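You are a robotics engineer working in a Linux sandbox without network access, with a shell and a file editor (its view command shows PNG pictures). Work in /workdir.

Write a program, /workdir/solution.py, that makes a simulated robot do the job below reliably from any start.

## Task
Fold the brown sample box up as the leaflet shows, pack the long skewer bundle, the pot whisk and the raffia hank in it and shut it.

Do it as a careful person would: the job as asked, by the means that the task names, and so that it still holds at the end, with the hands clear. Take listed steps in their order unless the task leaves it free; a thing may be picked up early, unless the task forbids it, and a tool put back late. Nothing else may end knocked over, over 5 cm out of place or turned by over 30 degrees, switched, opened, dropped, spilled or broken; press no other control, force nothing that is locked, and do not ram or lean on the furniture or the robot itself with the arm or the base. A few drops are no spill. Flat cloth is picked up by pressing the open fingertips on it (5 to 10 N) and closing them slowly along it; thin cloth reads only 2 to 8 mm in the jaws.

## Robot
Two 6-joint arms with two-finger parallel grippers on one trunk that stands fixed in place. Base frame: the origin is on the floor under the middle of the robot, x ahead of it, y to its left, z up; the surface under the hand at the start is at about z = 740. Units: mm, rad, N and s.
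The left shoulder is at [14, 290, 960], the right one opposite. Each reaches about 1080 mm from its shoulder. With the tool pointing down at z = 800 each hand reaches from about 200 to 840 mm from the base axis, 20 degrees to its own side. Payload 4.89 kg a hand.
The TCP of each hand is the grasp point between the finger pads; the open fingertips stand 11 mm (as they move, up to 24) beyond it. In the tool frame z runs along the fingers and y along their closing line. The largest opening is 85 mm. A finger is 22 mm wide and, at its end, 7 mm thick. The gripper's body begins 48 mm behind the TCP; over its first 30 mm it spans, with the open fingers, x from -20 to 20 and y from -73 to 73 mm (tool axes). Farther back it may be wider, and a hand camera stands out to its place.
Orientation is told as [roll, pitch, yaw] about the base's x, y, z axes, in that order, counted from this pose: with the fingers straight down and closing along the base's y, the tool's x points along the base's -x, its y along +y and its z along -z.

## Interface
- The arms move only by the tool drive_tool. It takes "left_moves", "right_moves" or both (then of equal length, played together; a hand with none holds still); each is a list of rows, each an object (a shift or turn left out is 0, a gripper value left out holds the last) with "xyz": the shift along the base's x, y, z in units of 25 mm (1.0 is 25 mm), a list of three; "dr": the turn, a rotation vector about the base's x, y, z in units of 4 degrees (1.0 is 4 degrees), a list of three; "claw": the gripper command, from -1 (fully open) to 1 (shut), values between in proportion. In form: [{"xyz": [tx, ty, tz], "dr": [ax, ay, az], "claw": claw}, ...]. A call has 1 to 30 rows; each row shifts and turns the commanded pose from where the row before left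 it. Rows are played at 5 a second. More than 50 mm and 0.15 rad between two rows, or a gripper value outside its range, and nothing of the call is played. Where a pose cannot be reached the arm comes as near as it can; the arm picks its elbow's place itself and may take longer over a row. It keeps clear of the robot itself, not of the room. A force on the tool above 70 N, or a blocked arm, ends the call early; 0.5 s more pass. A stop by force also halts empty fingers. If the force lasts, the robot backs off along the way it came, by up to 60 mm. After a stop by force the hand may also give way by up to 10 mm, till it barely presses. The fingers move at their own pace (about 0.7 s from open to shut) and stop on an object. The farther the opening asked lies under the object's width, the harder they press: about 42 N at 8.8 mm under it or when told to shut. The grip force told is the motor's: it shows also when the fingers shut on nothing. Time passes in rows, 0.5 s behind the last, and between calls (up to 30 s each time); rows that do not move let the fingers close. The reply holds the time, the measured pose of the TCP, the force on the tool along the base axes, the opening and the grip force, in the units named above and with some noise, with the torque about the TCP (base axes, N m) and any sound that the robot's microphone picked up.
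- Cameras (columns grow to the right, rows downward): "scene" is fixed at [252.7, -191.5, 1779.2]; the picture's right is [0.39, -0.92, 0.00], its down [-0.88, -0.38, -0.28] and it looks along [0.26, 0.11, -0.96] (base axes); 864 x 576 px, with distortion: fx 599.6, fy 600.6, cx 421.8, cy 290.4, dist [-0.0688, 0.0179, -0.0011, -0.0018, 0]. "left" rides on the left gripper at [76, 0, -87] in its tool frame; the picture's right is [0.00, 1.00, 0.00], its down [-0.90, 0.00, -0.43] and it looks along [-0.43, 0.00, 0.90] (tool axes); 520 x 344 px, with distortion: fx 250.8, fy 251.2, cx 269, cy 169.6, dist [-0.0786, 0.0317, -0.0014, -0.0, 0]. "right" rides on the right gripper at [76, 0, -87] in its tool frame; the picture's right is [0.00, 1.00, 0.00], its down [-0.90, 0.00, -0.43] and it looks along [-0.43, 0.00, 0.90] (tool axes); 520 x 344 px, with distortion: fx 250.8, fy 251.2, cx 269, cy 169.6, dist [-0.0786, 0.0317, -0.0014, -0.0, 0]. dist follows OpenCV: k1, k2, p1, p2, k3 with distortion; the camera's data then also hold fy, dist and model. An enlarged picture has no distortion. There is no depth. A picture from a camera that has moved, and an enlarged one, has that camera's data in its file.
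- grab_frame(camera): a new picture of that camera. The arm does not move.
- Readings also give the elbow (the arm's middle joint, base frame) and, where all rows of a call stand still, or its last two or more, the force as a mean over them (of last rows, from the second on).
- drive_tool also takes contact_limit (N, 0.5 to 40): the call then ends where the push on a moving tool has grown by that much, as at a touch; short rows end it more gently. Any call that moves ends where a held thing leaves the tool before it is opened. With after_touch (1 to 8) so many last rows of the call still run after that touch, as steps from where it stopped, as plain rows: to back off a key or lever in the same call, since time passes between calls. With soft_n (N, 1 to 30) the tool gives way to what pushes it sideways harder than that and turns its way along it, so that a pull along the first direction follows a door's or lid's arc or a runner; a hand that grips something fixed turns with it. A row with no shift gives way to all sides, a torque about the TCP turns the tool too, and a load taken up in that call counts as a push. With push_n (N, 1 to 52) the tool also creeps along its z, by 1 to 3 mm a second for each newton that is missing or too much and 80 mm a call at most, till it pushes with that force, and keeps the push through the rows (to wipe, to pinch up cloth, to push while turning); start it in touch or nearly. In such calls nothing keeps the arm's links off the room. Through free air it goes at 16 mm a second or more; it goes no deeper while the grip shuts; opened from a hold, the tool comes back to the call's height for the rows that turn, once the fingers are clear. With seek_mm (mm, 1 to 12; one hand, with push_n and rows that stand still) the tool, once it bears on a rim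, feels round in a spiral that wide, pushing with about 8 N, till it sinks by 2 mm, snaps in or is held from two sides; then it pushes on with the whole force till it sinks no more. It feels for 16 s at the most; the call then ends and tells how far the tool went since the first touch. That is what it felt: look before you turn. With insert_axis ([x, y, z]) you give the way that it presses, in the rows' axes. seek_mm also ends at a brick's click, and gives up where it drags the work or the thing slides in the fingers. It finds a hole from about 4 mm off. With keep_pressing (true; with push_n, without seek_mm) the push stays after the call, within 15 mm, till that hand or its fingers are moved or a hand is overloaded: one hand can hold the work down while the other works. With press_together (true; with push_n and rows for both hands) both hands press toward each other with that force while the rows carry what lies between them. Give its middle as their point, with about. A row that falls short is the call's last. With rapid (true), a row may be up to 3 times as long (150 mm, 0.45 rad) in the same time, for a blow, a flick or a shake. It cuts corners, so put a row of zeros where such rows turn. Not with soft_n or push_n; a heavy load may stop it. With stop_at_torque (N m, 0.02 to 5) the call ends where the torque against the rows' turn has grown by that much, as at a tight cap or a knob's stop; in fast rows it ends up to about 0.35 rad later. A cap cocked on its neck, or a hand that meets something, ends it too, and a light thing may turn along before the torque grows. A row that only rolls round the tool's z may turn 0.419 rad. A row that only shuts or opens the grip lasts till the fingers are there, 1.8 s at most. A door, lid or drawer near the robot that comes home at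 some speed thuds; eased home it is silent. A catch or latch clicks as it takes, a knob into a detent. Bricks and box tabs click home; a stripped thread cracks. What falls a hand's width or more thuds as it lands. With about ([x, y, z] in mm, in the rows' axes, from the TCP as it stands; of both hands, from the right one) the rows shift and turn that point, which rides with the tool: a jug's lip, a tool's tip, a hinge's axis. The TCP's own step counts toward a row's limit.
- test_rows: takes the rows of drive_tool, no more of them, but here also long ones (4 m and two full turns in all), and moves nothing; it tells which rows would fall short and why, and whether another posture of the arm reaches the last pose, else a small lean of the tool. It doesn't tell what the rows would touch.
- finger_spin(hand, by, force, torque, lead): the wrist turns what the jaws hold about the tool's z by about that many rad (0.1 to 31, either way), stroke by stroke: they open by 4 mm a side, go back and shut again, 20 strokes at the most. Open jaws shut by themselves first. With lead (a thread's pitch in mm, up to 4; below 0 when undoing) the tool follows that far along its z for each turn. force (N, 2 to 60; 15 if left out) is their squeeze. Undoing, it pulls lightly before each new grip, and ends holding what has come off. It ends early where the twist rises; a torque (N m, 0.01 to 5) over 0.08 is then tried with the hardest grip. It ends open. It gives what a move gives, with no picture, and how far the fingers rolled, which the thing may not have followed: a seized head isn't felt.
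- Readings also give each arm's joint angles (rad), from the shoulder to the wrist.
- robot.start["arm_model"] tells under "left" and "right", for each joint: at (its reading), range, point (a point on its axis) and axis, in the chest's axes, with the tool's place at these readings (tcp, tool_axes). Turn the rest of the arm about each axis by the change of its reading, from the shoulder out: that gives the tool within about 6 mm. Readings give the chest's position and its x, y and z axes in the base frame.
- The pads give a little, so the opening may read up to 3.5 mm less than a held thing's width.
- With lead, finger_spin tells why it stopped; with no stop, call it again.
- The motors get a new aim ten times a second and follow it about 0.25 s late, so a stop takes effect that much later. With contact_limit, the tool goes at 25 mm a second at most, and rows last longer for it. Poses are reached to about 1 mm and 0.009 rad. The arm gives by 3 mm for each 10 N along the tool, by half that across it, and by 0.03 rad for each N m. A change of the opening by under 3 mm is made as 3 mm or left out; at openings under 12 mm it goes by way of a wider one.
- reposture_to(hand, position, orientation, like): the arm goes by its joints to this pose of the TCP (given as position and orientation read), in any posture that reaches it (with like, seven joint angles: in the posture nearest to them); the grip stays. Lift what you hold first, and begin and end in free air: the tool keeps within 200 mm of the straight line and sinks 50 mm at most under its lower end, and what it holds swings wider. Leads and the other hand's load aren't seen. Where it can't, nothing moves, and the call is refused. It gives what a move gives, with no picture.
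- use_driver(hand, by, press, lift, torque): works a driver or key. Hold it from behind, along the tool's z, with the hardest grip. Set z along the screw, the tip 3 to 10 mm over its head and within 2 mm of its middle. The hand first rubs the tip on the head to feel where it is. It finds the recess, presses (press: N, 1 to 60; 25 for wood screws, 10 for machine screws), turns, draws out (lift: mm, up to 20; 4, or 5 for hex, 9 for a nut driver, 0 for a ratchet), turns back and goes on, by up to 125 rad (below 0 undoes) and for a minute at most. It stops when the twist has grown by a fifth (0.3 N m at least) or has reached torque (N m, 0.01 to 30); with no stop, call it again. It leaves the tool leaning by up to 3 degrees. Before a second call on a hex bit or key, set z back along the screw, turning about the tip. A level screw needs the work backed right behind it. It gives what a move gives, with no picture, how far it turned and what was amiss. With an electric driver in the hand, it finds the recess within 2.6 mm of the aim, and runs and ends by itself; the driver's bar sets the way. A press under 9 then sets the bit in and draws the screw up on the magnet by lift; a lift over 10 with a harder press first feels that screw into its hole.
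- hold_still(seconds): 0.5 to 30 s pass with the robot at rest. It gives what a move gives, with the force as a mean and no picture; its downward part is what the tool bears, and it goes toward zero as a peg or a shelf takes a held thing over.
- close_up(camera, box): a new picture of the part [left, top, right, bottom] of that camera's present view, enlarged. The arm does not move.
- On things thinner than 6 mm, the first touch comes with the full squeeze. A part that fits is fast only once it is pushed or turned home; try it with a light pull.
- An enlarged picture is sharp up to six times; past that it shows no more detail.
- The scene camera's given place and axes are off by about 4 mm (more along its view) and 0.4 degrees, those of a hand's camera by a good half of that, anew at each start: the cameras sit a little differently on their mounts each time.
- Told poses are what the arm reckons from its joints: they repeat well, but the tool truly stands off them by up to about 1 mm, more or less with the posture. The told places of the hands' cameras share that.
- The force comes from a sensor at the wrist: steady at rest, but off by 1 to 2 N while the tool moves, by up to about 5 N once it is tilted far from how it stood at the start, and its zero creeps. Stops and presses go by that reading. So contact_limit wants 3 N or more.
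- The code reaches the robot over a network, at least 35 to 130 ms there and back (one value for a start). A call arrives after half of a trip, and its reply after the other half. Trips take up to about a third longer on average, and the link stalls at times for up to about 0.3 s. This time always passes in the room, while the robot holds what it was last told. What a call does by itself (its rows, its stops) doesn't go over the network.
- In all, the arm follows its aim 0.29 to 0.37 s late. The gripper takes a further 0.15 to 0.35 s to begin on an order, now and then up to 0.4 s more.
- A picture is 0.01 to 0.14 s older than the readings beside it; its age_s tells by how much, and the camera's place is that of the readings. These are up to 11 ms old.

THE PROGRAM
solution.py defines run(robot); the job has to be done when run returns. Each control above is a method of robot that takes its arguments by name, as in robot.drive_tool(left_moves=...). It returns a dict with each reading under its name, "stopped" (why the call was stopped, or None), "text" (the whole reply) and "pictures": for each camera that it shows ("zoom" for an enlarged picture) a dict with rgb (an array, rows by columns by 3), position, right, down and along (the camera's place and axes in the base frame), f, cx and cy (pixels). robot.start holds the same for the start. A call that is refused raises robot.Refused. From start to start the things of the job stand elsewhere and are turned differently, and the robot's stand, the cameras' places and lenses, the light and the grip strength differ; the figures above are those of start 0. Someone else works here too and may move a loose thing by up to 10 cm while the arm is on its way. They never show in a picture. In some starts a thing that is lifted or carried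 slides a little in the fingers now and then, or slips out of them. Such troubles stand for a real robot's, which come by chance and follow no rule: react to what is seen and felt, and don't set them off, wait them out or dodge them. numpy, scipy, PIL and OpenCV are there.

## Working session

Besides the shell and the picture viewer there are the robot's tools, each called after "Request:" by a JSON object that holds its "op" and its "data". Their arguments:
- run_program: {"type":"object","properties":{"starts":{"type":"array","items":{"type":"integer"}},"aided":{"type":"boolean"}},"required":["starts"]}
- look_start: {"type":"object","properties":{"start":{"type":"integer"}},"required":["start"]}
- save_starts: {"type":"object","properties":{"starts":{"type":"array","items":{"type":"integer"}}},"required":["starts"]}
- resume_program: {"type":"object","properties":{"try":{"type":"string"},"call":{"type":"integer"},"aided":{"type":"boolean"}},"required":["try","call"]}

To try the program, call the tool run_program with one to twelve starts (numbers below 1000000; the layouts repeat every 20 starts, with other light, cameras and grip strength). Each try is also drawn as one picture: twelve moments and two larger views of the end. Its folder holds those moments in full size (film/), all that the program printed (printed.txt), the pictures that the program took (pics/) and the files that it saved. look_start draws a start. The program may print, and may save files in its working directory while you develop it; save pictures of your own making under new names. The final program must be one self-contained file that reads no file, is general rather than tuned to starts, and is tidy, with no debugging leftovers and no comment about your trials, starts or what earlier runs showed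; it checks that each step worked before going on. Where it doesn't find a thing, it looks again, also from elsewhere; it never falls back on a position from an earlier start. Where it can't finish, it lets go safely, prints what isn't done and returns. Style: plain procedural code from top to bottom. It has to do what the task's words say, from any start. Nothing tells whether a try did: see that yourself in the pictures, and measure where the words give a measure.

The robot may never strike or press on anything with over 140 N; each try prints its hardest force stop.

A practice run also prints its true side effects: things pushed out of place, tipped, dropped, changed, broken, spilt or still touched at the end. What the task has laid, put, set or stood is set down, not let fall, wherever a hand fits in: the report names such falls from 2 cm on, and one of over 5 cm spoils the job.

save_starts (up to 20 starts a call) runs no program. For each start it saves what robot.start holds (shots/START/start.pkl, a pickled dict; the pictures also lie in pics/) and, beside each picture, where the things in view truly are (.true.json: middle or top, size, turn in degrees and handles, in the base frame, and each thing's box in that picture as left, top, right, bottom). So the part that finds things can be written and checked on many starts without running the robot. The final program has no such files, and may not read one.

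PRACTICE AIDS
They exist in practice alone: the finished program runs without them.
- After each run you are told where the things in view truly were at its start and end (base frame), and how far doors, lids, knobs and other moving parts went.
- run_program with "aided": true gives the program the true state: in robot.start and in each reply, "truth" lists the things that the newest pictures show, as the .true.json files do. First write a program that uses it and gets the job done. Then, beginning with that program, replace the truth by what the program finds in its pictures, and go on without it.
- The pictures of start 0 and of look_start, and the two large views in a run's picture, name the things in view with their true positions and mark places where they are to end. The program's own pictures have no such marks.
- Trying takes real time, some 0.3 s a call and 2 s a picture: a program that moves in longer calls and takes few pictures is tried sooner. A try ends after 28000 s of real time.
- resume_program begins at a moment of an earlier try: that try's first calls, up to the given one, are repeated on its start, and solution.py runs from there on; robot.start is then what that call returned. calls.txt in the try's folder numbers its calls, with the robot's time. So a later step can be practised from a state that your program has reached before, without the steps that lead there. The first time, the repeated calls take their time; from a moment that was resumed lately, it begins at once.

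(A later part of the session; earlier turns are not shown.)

```bash
cd /workdir; ls; ls dev; cat dev/lib.py
```

```text
dev
pics
runs
shots
solution.py
start0
v
cam.py
clear.py
lib.py
sheet.py
steps.py
t1.py
import numpy as np, math, cv2
from scipy.spatial.transform import Rotation as Rot
HANDS=('left','right')
R0=np.diag([-1.,1.,-1.])
S={}
D=np.radians
def unit(v):
    v=np.asarray(v,float); return v/np.linalg.norm(v)
def rot(axis,deg): return Rot.from_rotvec(unit(axis)*D(deg)).as_matrix()
def measured(h):
    r=S['r']; return np.array(r[h+'_position']),Rot.from_euler('xyz',r[h+'_orientation']).as_matrix()@R0
def init(robot):
    S['robot']=robot; S['r']=robot.start; S['truth']={}
    for h in HANDS:
        p,R=measured(h); w=S['r'][h+'_opening']
        S[h]=(p,R,85. if w>83 else 0. if w<2 else w)
    keep(robot.start)
def keep(r):
    for t in r.get('truth') or []:
        S['truth'][t['name'].replace('brown sample box ','')]=dict(t,t=r.get('t',S['r'].get('t')))
def reach(w):
    return math.sqrt(57.5**2-(w/2-5.5)**2)-33.0
def tip(p,R,w=0.,off=(0,0,0)):
    "pose of the TCP whose fingertip middle (+off in tool axes) is at p"
    return (np.asarray(p,float)-R@(np.array([0,0,reach(w)])+off),R,w)
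def tipnow(h,cmd=False):
    p,R=S[h][:2] if cmd else measured(h)
    return p+R[:,2]*reach(S[h][2])
def axes(z,x):
    z=unit(z); x=np.asarray(x,float); x=unit(x-z*(x@z)); return np.column_stack([x,np.cross(z,x),z])
def rows_for(paths,step,turn):
    rows={h:[] for h in paths}; ends={h:[] for h in paths}
    n=max(len(v) for v in paths.values()); cur={h:S[h] for h in paths}
    for i in range(n):
        seg={}
        for h,v in paths.items():
            g=v[min(i,len(v)-1)]
            seg[h]=(g[0]-cur[h][0],Rot.from_matrix(g[1]@cur[h][1].T).as_rotvec(),g)
        k=max(1,max(math.ceil(max(np.linalg.norm(d)/step,np.linalg.norm(a)/turn)-1e-6) for d,a,_ in seg.values()))
        for h,(d,a,g) in seg.items():
            for j in range(1,k+1):
                w=cur[h][2]+(g[2]-cur[h][2])*j/k
                rows[h].append({'xyz':(d/k/25).tolist(),'dr':(np.degrees(a)/k/4).tolist(),'claw':float(np.clip(1-2*w/85,-1,1))})
                ends[h].append((cur[h][0]+d*j/k,Rot.from_rotvec(a*j/k).as_matrix()@cur[h][1],w))
            cur[h]=g
    return rows,ends
def go(left=None,right=None,step=40.,turn=0.14,**kw):
    paths={h:(v if isinstance(v,list) else [v]) for h,v in (('left',left),('right',right)) if v is not None}
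    rows,ends=rows_for(paths,step,turn)
    n=len(next(iter(rows.values()))); check(ends)
    for a in range(0,n,30):
        r=S['robot'].drive_tool(**{h+'_moves':v[a:a+30] for h,v in rows.items()},**kw)
        S['r']=r; keep(r); S['calls']=S.get('calls',0)+1
        for h in paths:
            S[h]=ends[h][min(a+30,n)-1]
        if r['stopped']:
            for h in HANDS: S[h]=(*measured(h),S[h][2])
            if 'as much as was asked' not in r['stopped']: print('  STOP:',r['stopped'][:110])
            if 'left the tool' in r['stopped']:
                k=a+int(r['stopped'].split('row ')[1].split()[0])-1
                return go(**{h:e[k:] for h,e in ends.items()},step=step*1.01,turn=turn*1.01,**kw)
            return r
    return r
def mv(h,p,**kw): return go(**{h:p},**kw)
def shift(h,d,w=None,**kw):
    p,R,w0=S[h]; return mv(h,(p+np.asarray(d,float),R,w0 if w is None else w),**kw)
def test(left=None,right=None):
    paths={h:(v if isinstance(v,list) else [v]) for h,v in (('left',left),('right',right)) if v is not None}
    rows,_=rows_for(paths,2000,3.)
    return S['robot'].test_rows(**{h+'_moves':v for h,v in rows.items()})['text']
def box():
    b=S['truth']['brown sample box']
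    a=D(b['yaw']); 
    ax=[]
    for n,sg in (('front wall',-1),('back wall',1)):
        t=S['truth'].get(n)
        if t and t['t']==b['t']: a=math.atan2(sg*t['axis'][1],sg*t['axis'][0])
    S['o']=np.array([b['centre'][0],b['centre'][1],740.]); S['B']=rot((0,0,1),np.degrees(a))
def W(u,v,z): return S['o']+S['B']@np.array([u,v,z],float)
def V(u,v,z): return S['B']@np.array([u,v,z],float)
def toB(p): return S['B'].T@(p-S['o'])
SHORT={'left side':'LS','right side':'RS','left front ear':'LFE','right front ear':'RFE','left back ear':'LBE','right back ear':'RBE','front wall':'FW','wall top':'WT','inner wall':'IW','back wall':'BW','lid':'LID','left lid wing':'LW','right lid wing':'RW','lid flap':'FL'}
def say(tag='',hands=HANDS):
    r=S['r']; T=S['truth']; s=f"[{S.get('calls',0)}] {tag}: "
    for h in hands:
        e=np.round(measured(h)[0]-S[h][0],1)
        f=lambda v,n=1:','.join(f'{x:.{n}f}' for x in v)
        s+=f"{h[0].upper()}({f(toB(tipnow(h)))}) F({f(S['B'].T@r[h+'_contact_force'])}) w{r[h+'_opening']:.0f} "+(f"e({f(e,0)}) " if np.abs(e).max()>3 else '')
    b=T.get('brown sample box')
    if b: s+=f"|{b['centre'][0]:.0f},{b['centre'][1]:.0f},{b['yaw']:.0f}{'' if b['t']==r['t'] else '?'}{' tilt%d'%b['tilt'] if b['tilt'] else ''} "
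    s+=' '.join(f"{k}={T[n]['now']:.0f}" for n,k in SHORT.items() if n in T and T[n]['t']==r['t'] and abs(T[n]['now'])>0.5)
    for l in r['text'].split('\n'):
        if not l.startswith(('t:','left_','right_','chest','left joints','right joints','stopped in','stops so far')): s+=' // '+l
    print(s)
def project(c,P):
    d=np.asarray(P,float)-c['position']
    z=d@c['along']; x=d@c['right']/z; y=d@c['down']/z
    if 'dist' in c:
        k1,k2,p1,p2,k3=c['dist']; r2=x*x+y*y
        g=1+k1*r2+k2*r2*r2+k3*r2**3
        x,y=x*g+2*p1*x*y+p2*(r2+2*x*x), y*g+p1*(r2+2*y*y)+2*p2*x*y
    return np.stack([c['f']*x+c['cx'],c.get('fy',c['f'])*y+c['cy']],-1)
def frame(cam='scene'):
    r=S['robot'].grab_frame(camera=cam); S['calls']=S.get('calls',0)+1; keep(r); S['cam_'+cam]=r['pictures'][cam]; return r['pictures'][cam]
def zoom(p=None,half=170):
    c=S.get('cam_scene') or (S['robot'].start.get('scene') or S['robot'].start.get('pictures',{}).get('scene')) or frame()
    S['cam_scene']=c
    p=W(0,0,20) if p is None else p
    q=project(c,p); k=half*c['f']/((p-c['position'])@c['along'])
    b=[int(max(0,q[0]-1.5*k)),int(max(0,q[1]-k)),int(min(863,q[0]+1.5*k)),int(min(575,q[1]+k))]
    r=S['robot'].close_up(camera='scene',box=b); S['calls']=S.get('calls',0)+1; keep(r); return r['pictures']['zoom']
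np.set_printoptions(suppress=True,precision=2,linewidth=200)
exec(open('/workdir/dev/clear.py').read())
```

```bash
cd /workdir; cat dev/steps.py; cat dev/clear.py; cat solution.py; cat dev/sheet.py; cat dev/cam.py
```

```text
UP=np.array([0,0,1.])
T=3.0
def box():
    Tr=S['truth']; b=Tr['brown sample box']; a=D(b['yaw'])
    piv={'front wall':(0,-69),'back wall':(0,69),'left side':(-111.5,0),'right side':(111.5,0)}
    A=[(0,0)];P=[b['centre'][:2]]
    for n,q in piv.items():
        if n in Tr and Tr[n]['t']==b['t']: A.append(q);P.append(Tr[n]['pivot'][:2])
    A=np.array(A,float);P=np.array(P,float)
    if len(A)>2:
        a0=A-A.mean(0);p0=P-P.mean(0); a=(a+math.atan2((a0[:,0]*p0[:,1]-a0[:,1]*p0[:,0]).sum(),(a0*p0).sum()))/2
    S['B']=rot(UP,np.degrees(a)); S['o']=np.r_[P.mean(0)-S['B'][:2,:2]@A.mean(0),740.]
def orient(cam,lean=(0,0)):
    "camera side and lean of the tool's top (degrees), both in the box's axes"
    R=axes(-UP,V(cam[0],cam[1],0)); l=V(lean[0],lean[1],0); n=np.linalg.norm(l)
    return rot(np.cross(UP,l),n)@R if n>1e-6 else R
def yaw_of(R):
    z=R[:,2]; ax=np.cross(z,-UP); n=np.linalg.norm(ax)
    F=rot(ax,np.degrees(math.atan2(n,-z[2])))@R if n>1e-6 else R
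    return math.degrees(math.atan2(-F[1,0],-F[0,0]))
def route(h,goal,height=90):
    "over the box at a safe height"
    p,R,w=S[h]; q,Q,w2=goal; z=740+height+24
    a=np.r_[p[:2],max(p[2],z)]; b=np.r_[q[:2],max(q[2],z)]
    path=[(a,R,w)]
    if abs(yaw_of(R)-yaw_of(Q))>120: path.append(((a+b)/2,rot(UP,(yaw_of(R)+yaw_of(Q))/2)@R0,w2))
    else: path.append(((a+b)/2,Rot.from_rotvec(Rot.from_matrix(Q@R.T).as_rotvec()/2).as_matrix()@R,w2))
    return path+[(b,Q,w2)]
def lowest(R,w,p):
    "pose whose fingertips' lowest corner is at p's height, the tips' middle over p"
    drop=10.5*abs(R[2,0])+(w/2+6)*abs(R[2,1])
    return tip(p+UP*drop,R,w)
def force(h): return np.array(S['r'][h+'_contact_force'])
def press(h,u,v,R,w=0,f=40,z=T,against=(0,0)):
    g=lowest(R,w,W(u,v,z+6))
    mv(h,route(h,g)+[g]); f0=force(h)
    mv(h,lowest(R,w,W(u,v,z-f*0.30)),step=2)
    e=force(h)-f0-V(*against,0)
    shift(h,e*[0.4,0.4,0]+UP*(e[2]-f)*0.33,step=2)
def unpress(h):
    shift(h,UP*18,step=6)
def aside(h,y=170):
    p=W(0,0,150)+[-30,y*(1 if h=='left' else -1)*1.6,0]
    return route(h,tip(p,S[h][1],S[h][2]))
def fold_flat(h,c,d,L,top,cam,dep=12,w=70,tilt=4,r=None,back=50,lift=45):
    "c: crease point (u,v); d: inward direction"
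    d=np.array(d,float); R=orient(cam,-d*tilt); dw=V(*d,0); r=r or 0.75*L
    side=-np.sign(R[:,1]@dw)
    def P(s,z): return tip(W(*c,0)+dw*s+UP*z,R,w,(0,side*w/2,0))
    def edge(a,push,low=0): return P(-L*math.cos(D(a))+push,max(-0.3,-0.3+L*math.sin(D(a))-a/30-low))
    def face(a,push=0): return P(-r*math.cos(D(a))-(1.5-push)*math.sin(D(a)),1.5+r*math.sin(D(a))-(1.5-push)*math.cos(D(a)))
    g=P(-L-5,8); mv(h,route(h,g)+[g])
    mv(h,[P(-L-4,-0.3),edge(0,dep)],step=3); say('push',[h])
    mv(h,[edge(a,dep) for a in np.linspace(0,lift,6)[1:]],step=3); say('lifted',[h])
    mv(h,[edge(lift-5,4),edge(lift-15,-4),edge(15,-6,7),edge(15,3,7)]+[edge(a,6,7) for a in (30,45,60,75)],step=5); say('75',[h])
    arc=list(np.linspace(90,top,int((top-90)/15)+2))
    mv(h,[face(a,3) for a in arc],step=6); say('folded',[h])
    mv(h,[face(a) for a in arc[::-1]]+[edge(back,-4,5),P(-L*math.cos(D(back))-6,L+15)],step=12); say('free',[h])
def fold_ear(h,su,sv,cam,wall=74,zt=13,pinch=9):
    "the inner finger sweeps the ear round, then the jaws pinch it to the wall"
    R=orient(cam); side=np.sign(R[:,1]@V(-su,0,0))
    u0=111.5+24/math.tan(D(wall))
    def P(i,b,w=70,z=zt): return tip(W(su*(u0-i),sv*(65.8-b),z),R,w,(0,side*w/2,0))
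    g=P(-24,-30); mv(h,route(h,g)+[g])
    mv(h,[P(-8,-32),P(10,-30),P(24,-18),P(30,0)],step=8); say('ear90',[h])
    mv(h,[P(28,14),P(20,24,50)],step=8); say('ear130',[h])
    mv(h,[P(12,26,24),P(6+pinch/2,26,pinch)],step=3); shift(h,(0,0,0)); say('pinched',[h])
    mv(h,[P(14,26,30),P(14,26,30,55)],step=10); say('free',[h])
def _boxes(w):
    t=reach(w); B=[]
    def add(n,c,h,a=0.):
        B.append((n,np.array(c,float),np.array(h,float),rot((1,0,0),a) if a else np.eye(3)))
    def link(n,a,b,hx,th):
        d=np.subtract(b,a); add(n,(0,(a[0]+b[0])/2,(a[1]+b[1])/2),(hx,np.linalg.norm(d)/2+th,th),math.degrees(math.atan2(d[1],d[0])))
    for s in (-1,1):
        add('pad',(0,s*(w/2+3),t-18.75),(11,3,18.75))
        add('back',(0,s*(w/2+9),t-25),(9,3,18.5))
        link('foll',(s*(w/2+7),t-45),(s*(w/2+23),t-50),13.5,6)
        link('coup',(s*(w/2+23),t-50),(s*(56+6*min(w,60)/60),-63-22*w/85),16,6)
        link('inner',(s*(w/2+7),t-45),(s*13,-78),19,5)
    add('palm',(0,0,-60),(14,26,12)); add('palm',(0,0,-85),(19,62 if w>30 else 45,12))
    add('cam',(78,0,-96),(18,13,19)); add('cam',(50,0,-112),(14,6,9)); add('box',(-41,0,-98),(12,18,22))
    return B
_CY=[('body',-142,-92,37.5),('wrist',-190,-142,40),('wrist',-300,-190,46)]
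def _points(w):
    P=[];N=[]
    for n,c,h,R in _boxes(w):
        g=np.stack(np.meshgrid(*[np.linspace(-x,x,max(2,int(2*x/9)+2)) for x in h]),-1).reshape(-1,3)
        g=g[(np.abs(np.abs(g)-h)<1e-6).sum(1)>=1]; P.append(g@R.T+c); N+=[n]*len(g)
    for n,a,b,r in _CY:
        z,t=np.meshgrid(np.linspace(a,b,int((b-a)/15)+2),np.arange(16)*np.pi/8); P.append(np.c_[r*np.cos(t).ravel(),r*np.sin(t).ravel(),z.ravel()]); N+=[n]*z.size
    return np.vstack(P),np.array(N)
_C={}
def _model(w):
    k=int(round(w/3))
    if k not in _C: _C[k]=(_boxes(min(85,k*3.)),*_points(min(85,k*3.)))
    return _C[k]
def _sdf(Q,boxes):
    best=(1e9,'',0)
    for n,c,h,R in boxes:
        q=np.abs((Q-c)@R)-h; d=np.linalg.norm(np.maximum(q,0),axis=1)+np.minimum(q.max(1),0); i=d.argmin()
        if d[i]<best[0]: best=(d[i],n,i)
    return best
def gap(a,b):
    if np.linalg.norm(a[0]-b[0])>450: return (200,'')
    out=[]
    for x,y in ((a,b),(b,a)):
        _,P,N=_model(x[2]); Q=(P@x[1].T+x[0]-y[0])@y[1]
        d,n,i=_sdf(Q,_model(y[2])[0]); out.append((d,(N[i]+'/'+n) if x is a else n+'/'+N[i]))
        for n,z0,z1,r in _CY:
            q=np.c_[np.hypot(Q[:,0],Q[:,1])-r,np.abs(Q[:,2]-(z0+z1)/2)-(z1-z0)/2]; d=np.linalg.norm(np.maximum(q,0),axis=1)+np.minimum(q.max(1),0); i=d.argmin()
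            out.append((d[i],(N[i]+'/'+n) if x is a else n+'/'+N[i]))
    return min(out)
def floor_gap(a):
    _,P,N=_model(a[2]); z=(P@a[1].T+a[0])[:,2]-740; z[(N=='pad')|(N=='back')]=99; i=z.argmin(); return z[i],N[i]
def check(ends):
    n=len(next(iter(ends.values()))); g=(1e9,''); f=(1e9,'')
    for i in list(range(0,n,2))+[n-1]:
        st={h:(ends[h][i] if h in ends else ((measured(h)[0],)+tuple(S[h][1:]))) for h in HANDS}
        g=min(g,gap(st['left'],st['right']))
        for h in ends: f=min(f,floor_gap(st[h]))
    if g[0]<12: print(f'  hands gap {g[0]:.0f} {g[1]}')
    if f[0]<0: print(f'  floor gap {f[0]:.0f} {f[1]}')
    if g[0]<0: raise SystemExit('hands would collide')
exec(open('/workdir/dev/lib.py').read()); exec(open('/workdir/dev/steps.py').read())
def run(robot):
    init(robot); box(); S['left']=(*S['left'][:2],85.); shift('left',UP*20)
    box(); press('left',32,-84,orient((1,1),(25,25)),f=30,against=(0,4)); say('held',['left'])
    h='right'; c=(-32,-107.2); L=43.3; w=60; dep=14
    d=np.array([0,1.]); R=orient((-1,0),-d*4); dw=V(*d,0); side=-np.sign(R[:,1]@dw)
    def P(s,z): return tip(W(*c,0)+dw*s+UP*z,R,w,(0,side*w/2,0))
    def edge(a,push,low=0): return P(-L*math.cos(D(a))+push,-2+L*math.sin(D(a))-low)
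    g=P(-L-6,8); mv(h,route(h,g)+[g])
    mv(h,[P(-L-5,-2)],step=3); say('down',[h])
    for x in (3,7,dep): mv(h,edge(0,x),step=3); say('push',[h])
    for a in (10,20,30,45): mv(h,edge(a,dep),step=3); say('a%d'%a,[h])
    mv(h,[edge(40,4),edge(30,-6)],step=5); say('free',[h])
    if S['truth']['wall top']['now']+S['truth']['inner wall']['now']<5: return
    R=orient((-1,0),(0,-30))
    def Q(a,r=36,push=0): return tip(W(-32,-107.2-r*math.cos(D(a))-(6-push)*math.sin(D(a)),1.5+r*math.sin(D(a))-(6-push)*math.cos(D(a))),R,0)
    g=tip(W(-32,-165,6),R,0); mv(h,route(h,g)+[g])
    for a in (30,50,70,90,110,125): mv(h,Q(a,push=2),step=5); say('a%d'%a,[h])
    mv(h,[Q(100),Q(70),tip(W(-32,-160,50),R,0)],step=10); say('free',[h])
    zoom(W(0,-60,20),130)
import sys,glob,os
from PIL import Image, ImageDraw
d=sys.argv[1] if len(sys.argv)>1 and sys.argv[1]!='-' else sorted(glob.glob('/workdir/runs/*'))[-1]
if not os.path.exists(d): d=sorted(glob.glob('/workdir/runs/'+d+'*'))[0]
fs=[f for f in sorted(glob.glob(d+'/pics/*.png')) if not os.path.basename(f).startswith('000')]
sel=sys.argv[2] if len(sys.argv)>2 else ':'
if ':' in sel: fs=fs[slice(*[int(x) if x else None for x in sel.split(':')])]
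else: fs=[f for f in fs if int(os.path.basename(f).split('_')[0]) in map(int,sel.split(','))]
nc=int(sys.argv[3]) if len(sys.argv)>3 else (2 if len(fs)<=4 else 3)
w=int(sys.argv[4]) if len(sys.argv)>4 else 1320//nc; h=w*2//3
im=Image.new('RGB',(w*nc,h*((len(fs)+nc-1)//nc)))
for i,f in enumerate(fs):
    p=Image.open(f).convert('RGB'); k=min(w/p.width,h/p.height); p=p.resize((int(p.width*k),int(p.height*k)),Image.LANCZOS)
    ImageDraw.Draw(p).text((4,4),os.path.basename(f)[:-4],fill=(255,255,0)); im.paste(p,((i%nc)*w,(i//nc)*h))
im.save('/workdir/v/m.png'); print(d,len(fs))
import numpy as np, json, cv2
from PIL import Image
def load(p):
    c=json.load(open(p.replace('.png','.json')))
    c={k:(np.array(v,float) if isinstance(v,list) else v) for k,v in c.items()}
    c['rgb']=np.array(Image.open(p).convert('RGB'))
    return c
def project(c,P):
    d=np.asarray(P,float)-c['position']
    z=d@c['along']; x=d@c['right']/z; y=d@c['down']/z
    if 'dist' in c:
        k1,k2,p1,p2,k3=c['dist']; r2=x*x+y*y
        g=1+k1*r2+k2*r2*r2+k3*r2**3
        x,y=x*g+2*p1*x*y+p2*(r2+2*x*x), y*g+p1*(r2+2*y*y)+2*p2*x*y
    return np.stack([c['f']*x+c['cx'],c.get('fy',c['f'])*y+c['cy']],-1)
def rect(c,o,yaw,u0,u1,v0,v1,z,s):
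    u,v=np.meshgrid(np.arange(u0,u1,1/s),np.arange(v1,v0,-1/s))
    ca,sa=np.cos(yaw),np.sin(yaw)
    P=np.stack([o[0]+u*ca-v*sa,o[1]+u*sa+v*ca,np.full_like(u,z)],-1)
    q=project(c,P).astype(np.float32)
    return cv2.remap(c['rgb'],q[...,0],q[...,1],cv2.INTER_CUBIC)
```

View /workdir/start0/pics/000_scene.png

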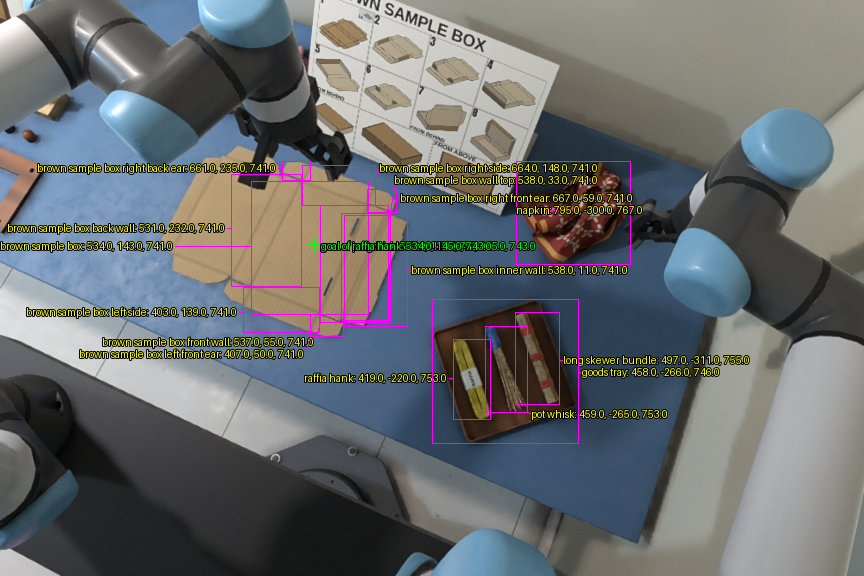

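```bash
cd /workdir; ls v runs runs/011_start0 runs/011_start0/pics runs/015_start0; cat runs/011_start0/printed.txt | cut -c1-220; cat runs/015_start0/printed.txt | cut -c1-220; cat shots/0/pics/000_scene.true.json | head -c 5000
```

```text
runs:
002_start0
003_start0
004_start0
005_start0
006_start0
007_start0
008_start0
009_start0
010_start0
011_start0
012_start0
013_start0
014_start0
015_start0

runs/011_start0:
calls.txt
film
film.png
pics
printed.txt
solution.py

runs/011_start0/pics:
002_scene.json
002_scene.png
035_zoom.json
035_zoom.png
058_zoom.json
058_zoom.png

runs/015_start0:
calls.txt
film
film.png
pics
printed.txt
solution.py

v:
m.png
m0.png
m1.png
m2.png
m3.png
m4.png
[3] held: L(29.0,7.3,6.7) F(3.7,-1.9,40.9) w86 e(3,0,17) |534,143,2 
[5] push: R(-110.1,0.3,1.5) F(-18.6,-1.3,2.8) w72 e(-7,0,-1) |536,144,2 
[6] lifted: R(-96.6,0.2,29.8) F(-13.5,-1.4,7.6) w72 e(-5,0,2) |537,144,2 LS=48
[7] 75: R(-82.2,0.9,29.9) F(-4.3,0.6,2.1) w70 |537,144,2 LS=76
[8] folded: R(-55.0,0.7,25.0) F(-3.6,-0.6,6.3) w71 |537,144,2 LS=133
[9] free: R(-106.9,0.4,55.3) F(0.2,-0.0,-0.7) w69 |537,144,2 LS=67
  STOP: stopped in row 3 (left hand): the held thing left the tool; the commanded pose is now the measured one
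[15] held: L(-29.5,7.8,6.9) F(-1.5,0.6,41.5) w86 e(1,1,15) |534,144,2 LS=67
[17] push: R(110.8,-1.3,5.7) F(23.1,0.8,1.0) w73 e(8,-1,4) |533,143,2 LS=67 RS=7
[18] lifted: R(95.6,-1.1,32.3) F(10.7,-2.2,6.6) w72 e(4,-1,5) |533,143,2 LS=67 RS=55
[19] 75: R(79.9,-0.9,28.8) F(3.7,0.8,-1.3) w71 |533,143,2 LS=67 RS=83
[20] folded: R(55.3,-1.1,24.8) F(6.1,0.1,4.2) w72 |533,143,2 LS=67 RS=134
[21] free: R(105.9,-1.1,56.0) F(0.4,-0.0,-0.7) w70 |533,143,2 LS=67 RS=68 RFE=-1 RBE=-1
[29] ear90: R(-123.3,-66.7,12.8) F(0.5,-0.6,0.1) w70 |533,143,2 LS=74 RS=68 LFE=113 RFE=-1 RBE=-1
[30] ear130: R(-123.8,-42.5,13.1) F(0.5,-0.5,-0.7) w50 |533,143,2 LS=62 RS=68 LFE=155 RFE=-1 RBE=-1
[32] pinched: R(-110.1,-40.8,13.1) F(6.4,0.8,0.1) w9 |533,143,2 LS=87 RS=68 LFE=172 RFE=-1 RBE=-1
[33] free: R(-119.5,-40.8,54.6) F(0.0,0.1,-0.4) w30 |533,143,2 LS=61 RS=68 LFE=97 RFE=-1 RBE=-1
[35] ear90: R(123.4,-65.8,12.8) F(0.5,-0.7,0.1) w70 |533,143,2 LS=61 RS=75 LFE=96 RFE=114 RBE=-1
[36] ear130: R(123.0,-42.3,12.8) F(0.0,0.0,-0.5) w50 |533,143,2 LS=61 RS=66 LFE=96 RFE=154 RBE=-1
[38] pinched: R(111.6,-39.8,13.1) F(-2.1,-0.1,0.2) w10 |533,143,2 LS=61 RS=85 LFE=96 RFE=172 RBE=-1
[39] free: R(118.6,-40.1,55.0) F(-0.2,0.2,-0.6) w30 |533,143,2 LS=61 RS=63 LFE=96 RFE=96 RBE=-1
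[40] ears: L(-0.2,30.7,6.6) F(-0.2,1.2,42.2) w86 e(3,1,16) R(-38.9,-271.3,149.7) F(0.1,0.5,-0.5) w30 |533,143,2 LS=61 RS=63 LFE=96 RFE=96 RBE=-1
  STOP: stopped in row 8 (left hand): the force on the tool passed its limit at 72 N (the readings are from after the 
[4] held: L(31.2,-84.6,8.2) F(-17.4,6.7,52.3) w0 e(-3,1,16) |534,143,2 LS=61 RS=63 LFE=96 RFE=96 RBE=-1
[6] down: R(-31.9,-125.8,2.2) F(-0.9,-0.4,4.0) w60 |535,143,2 LS=61 RS=63 LFE=96 RFE=96 RBE=-1
[7] push: R(-30.7,-120.0,1.9) F(3.3,-5.8,0.9) w61 |535,143,2 LS=61 RS=63 LFE=96 RFE=96 RBE=-1
[8] push: R(-30.3,-118.5,1.7) F(5.4,-11.2,0.3) w62 e(2,-5,2) |535,143,2 LS=61 RS=63 LFE=96 RFE=96 RBE=-1
[9] push: R(-31.0,-113.4,1.3) F(0.9,-19.9,2.1) w62 e(1,-6,1) |538,146,0 LS=61 RS=63 LFE=96 RFE=96 RBE=-1
[10] a10: R(-31.0,-112.3,8.5) F(2.2,-16.8,0.1) w62 e(1,-6,1) |539,147,0 LS=61 RS=63 LFE=96 RFE=96 RBE=-1 WT=5 IW=5
[11] a20: R(-31.1,-109.9,15.5) F(3.2,-17.8,1.4) w62 e(1,-6,1) |539,147,0 LS=61 RS=63 LFE=96 RFE=96 RBE=-1 WT=11 IW=10
[12] a30: R(-30.9,-106.2,23.6) F(3.2,-15.5,2.7) w62 e(1,-5,2) |539,147,0 LS=61 RS=63 LFE=96 RFE=96 RBE=-1 WT=20 IW=14
[13] a45: R(-30.7,-97.9,33.5) F(3.8,-11.1,4.5) w62 e(1,-4,3) |539,147,0 LS=61 RS=63 LFE=96 RFE=96 RBE=-1 WT=37 IW=14
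[14] free: R(-32.4,-120.9,23.0) F(0.3,0.2,-0.4) w60 |539,147,0 LS=61 RS=63 LFE=96 RFE=96 RBE=-1 WT=14
[16] a30: R(-32.2,-140.7,17.3) F(-1.3,-1.5,0.1) w0 |540,146,0 LS=61 RS=63 LFE=96 RFE=96 RBE=-1 WT=14
[17] a50: R(-31.9,-133.2,28.1) F(-1.3,-1.2,0.0) w0 |540,146,0 LS=61 RS=63 LFE=96 RFE=96 RBE=-1 WT=14
[18] a70: R(-32.4,-123.8,35.3) F(-1.2,-1.3,0.2) w0 |540,146,0 LS=61 RS=63 LFE=96 RFE=96 RBE=-1 WT=14
[19] a90: R(-31.6,-111.2,38.9) F(-1.1,-1.3,0.4) w0 |540,146,0 LS=61 RS=63 LFE=96 RFE=96 RBE=-1 WT=14
[20] a110: R(-32.0,-98.6,38.2) F(-1.4,-1.2,0.4) w0 |540,146,0 LS=61 RS=63 LFE=96 RFE=96 RBE=-1 WT=14
[21] a125: R(-32.2,-89.8,34.3) F(-1.3,-1.6,-0.1) w0 |540,146,0 LS=61 RS=63 LFE=96 RFE=96 RBE=-1 WT=14
[22] free: R(-32.2,-159.6,51.4) F(-1.2,-0.9,-0.2) w0 |541,146,0 LS=61 RS=63 LFE=96 RFE=96 RBE=-1 WT=14
{"time_s": 0.0, "things": [{"name": "brown sample box", "centre": [534.0, 143.0, 741.0], "size": [223.0, 138.0, 3.0], "yaw": 2.0, "tilt": 0, "foot_top_z": [740.0, 743.0], "box": [251, 181, 368, 314]}, {"name": "long skewer bundle", "centre": [497.0, -311.0, 755.0], "size": [160.0, 23.0, 23.0], "yaw": 41.0, "tilt": 0, "foot_top_z": [744.0, 767.0], "box": [515, 312, 559, 404]}, {"name": "brown sample box inside", "top": [534.0, 145.0, 743.0], "size": [196.0, 101.0], "yaw": 2.0}, {"name": "pot whisk", "centre": [459.0, -265.0, 753.0], "size": [147.0, 32.0, 18.0], "yaw": 41.0, "tilt": 0, "foot_top_z": [743.0, 762.0], "box": [485, 326, 527, 412]}, {"name": "raffia hank", "centre": [419.0, -220.0, 753.0], "size": [140.0, 28.0, 18.0], "yaw": 41.0, "tilt": 0, "foot_top_z": [744.0, 762.0], "box": [453, 339, 490, 419]}, {"name": "napkin", "centre": [795.0, -300.0, 767.0], "corners": [[670.0, -291.0, 761.0], [799.0, -373.0, 790.0], [899.0, -293.0, 759.0], [762.0, -174.0, 749.0]], "top_z":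 816.0, "own_corners": [[794.0, -337.0, 740.0], [844.0, -298.0, 741.0], [762.0, -174.0, 749.0], [694.0, -282.0, 740.0]], "lies_open": 0.22, "box": [516, 161, 630, 264]}, {"name": "brown sample box front wall", "centre": [537.0, 55.0, 741.0], "moves": "turns", "axis": [-1.0, -0.03, 0.0], "pivot": [536.0, 74.0, 741.0], "now": -0.0, "shut_open": [90.0, 0.0], "box": [320, 205, 388, 322]}, {"name": "brown sample box wall top", "centre": [538.0, 33.0, 741.0], "moves": "turns", "axis": [-1.0, -0.03, 0.0], "pivot": [538.0, 36.0, 741.0], "now": -0.0, "shut_open": [90.0, 0.0], "box": [341, 213, 390, 320]}, {"name": "brown sample box inner wall", "centre": [538.0, 11.0, 741.0], "handles": [[539.0, 0.0, 741.0]], "moves": "turns", "axis": [-1.0, -0.03, 0.0], "pivot": [538.0, 30.0, 741.0], "now": 0.0, "shut_open": [90.0, 0.0], "box": [344, 215, 407, 326]}, {"name": "brown sample box right side", "centre": [664.0, 148.0, 741.0], "moves": "turns", "axis": [0.03, -1.0, 0.0], "pivot": [645.0, 147.0, 741.0], "now": 0.0, "shut_open": [90.0, 0.0], "box": [302, 165, 375, 205]}, {"name": "brown sample box right front ear", "centre": [667.0, 59.0, 741.0], "handles": [[664.0, 41.0, 741.0]], "moves": "turns", "axis": [-1.0, -0.03, 0.0], "pivot": [667.0, 82.0, 741.0], "now": 0.0, "shut_open": [90.0, 0.0], "box": [367, 189, 396, 212]}, {"name": "brown sample box back wall", "centre": [531.0, 232.0, 741.0], "moves": "turns", "axis": [1.0, 0.03, 0.0], "pivot": [532.0, 212.0, 741.0], "now": -0.0, "shut_open": [90.0, 0.0], "box": [231, 174, 301, 286]}, {"name": "brown sample box left side", "centre": [403.0, 139.0, 741.0], "moves": "turns", "axis": [-0.03, 1.0, 0.0], "pivot": [422.0, 140.0, 741.0], "now": 0.0, "shut_open": [90.0, 0.0], "box": [243, 287, 319, 332]}, {"name": "brown sample box left front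 ear", "centre": [407.0, 50.0, 741.0], "handles": [[415.0, 33.0, 741.0]], "moves": "turns", "axis": [-1.0, -0.03, 0.0], "pivot": [405.0, 73.0, 741.0], "now": 0.0, "shut_open": [90.0, 0.0], "box": [310, 314, 343, 336]}, {"name": "goods tray", "centre": [458.0, -266.0, 746.0], "size": [200.0, 200.0, 12.0], "yaw": 41.0, "tilt": 0, "foot_top_z": [740.0, 752.0], "box": [432, 299, 578, 443]}, {"name": "brown sample box right back ear", "centre": [661.0, 235.0, 741.0], "handles": [[657.0, 251.0, 741.0]], "moves": "turns", "axis": [1.0, 0.03, 0.0], "pivot": [663.0, 214.0, 741.0], "now": 0.0, "shut_open": [90.0, 0.0], "box": [282, 161, 310, 180]}]}
```

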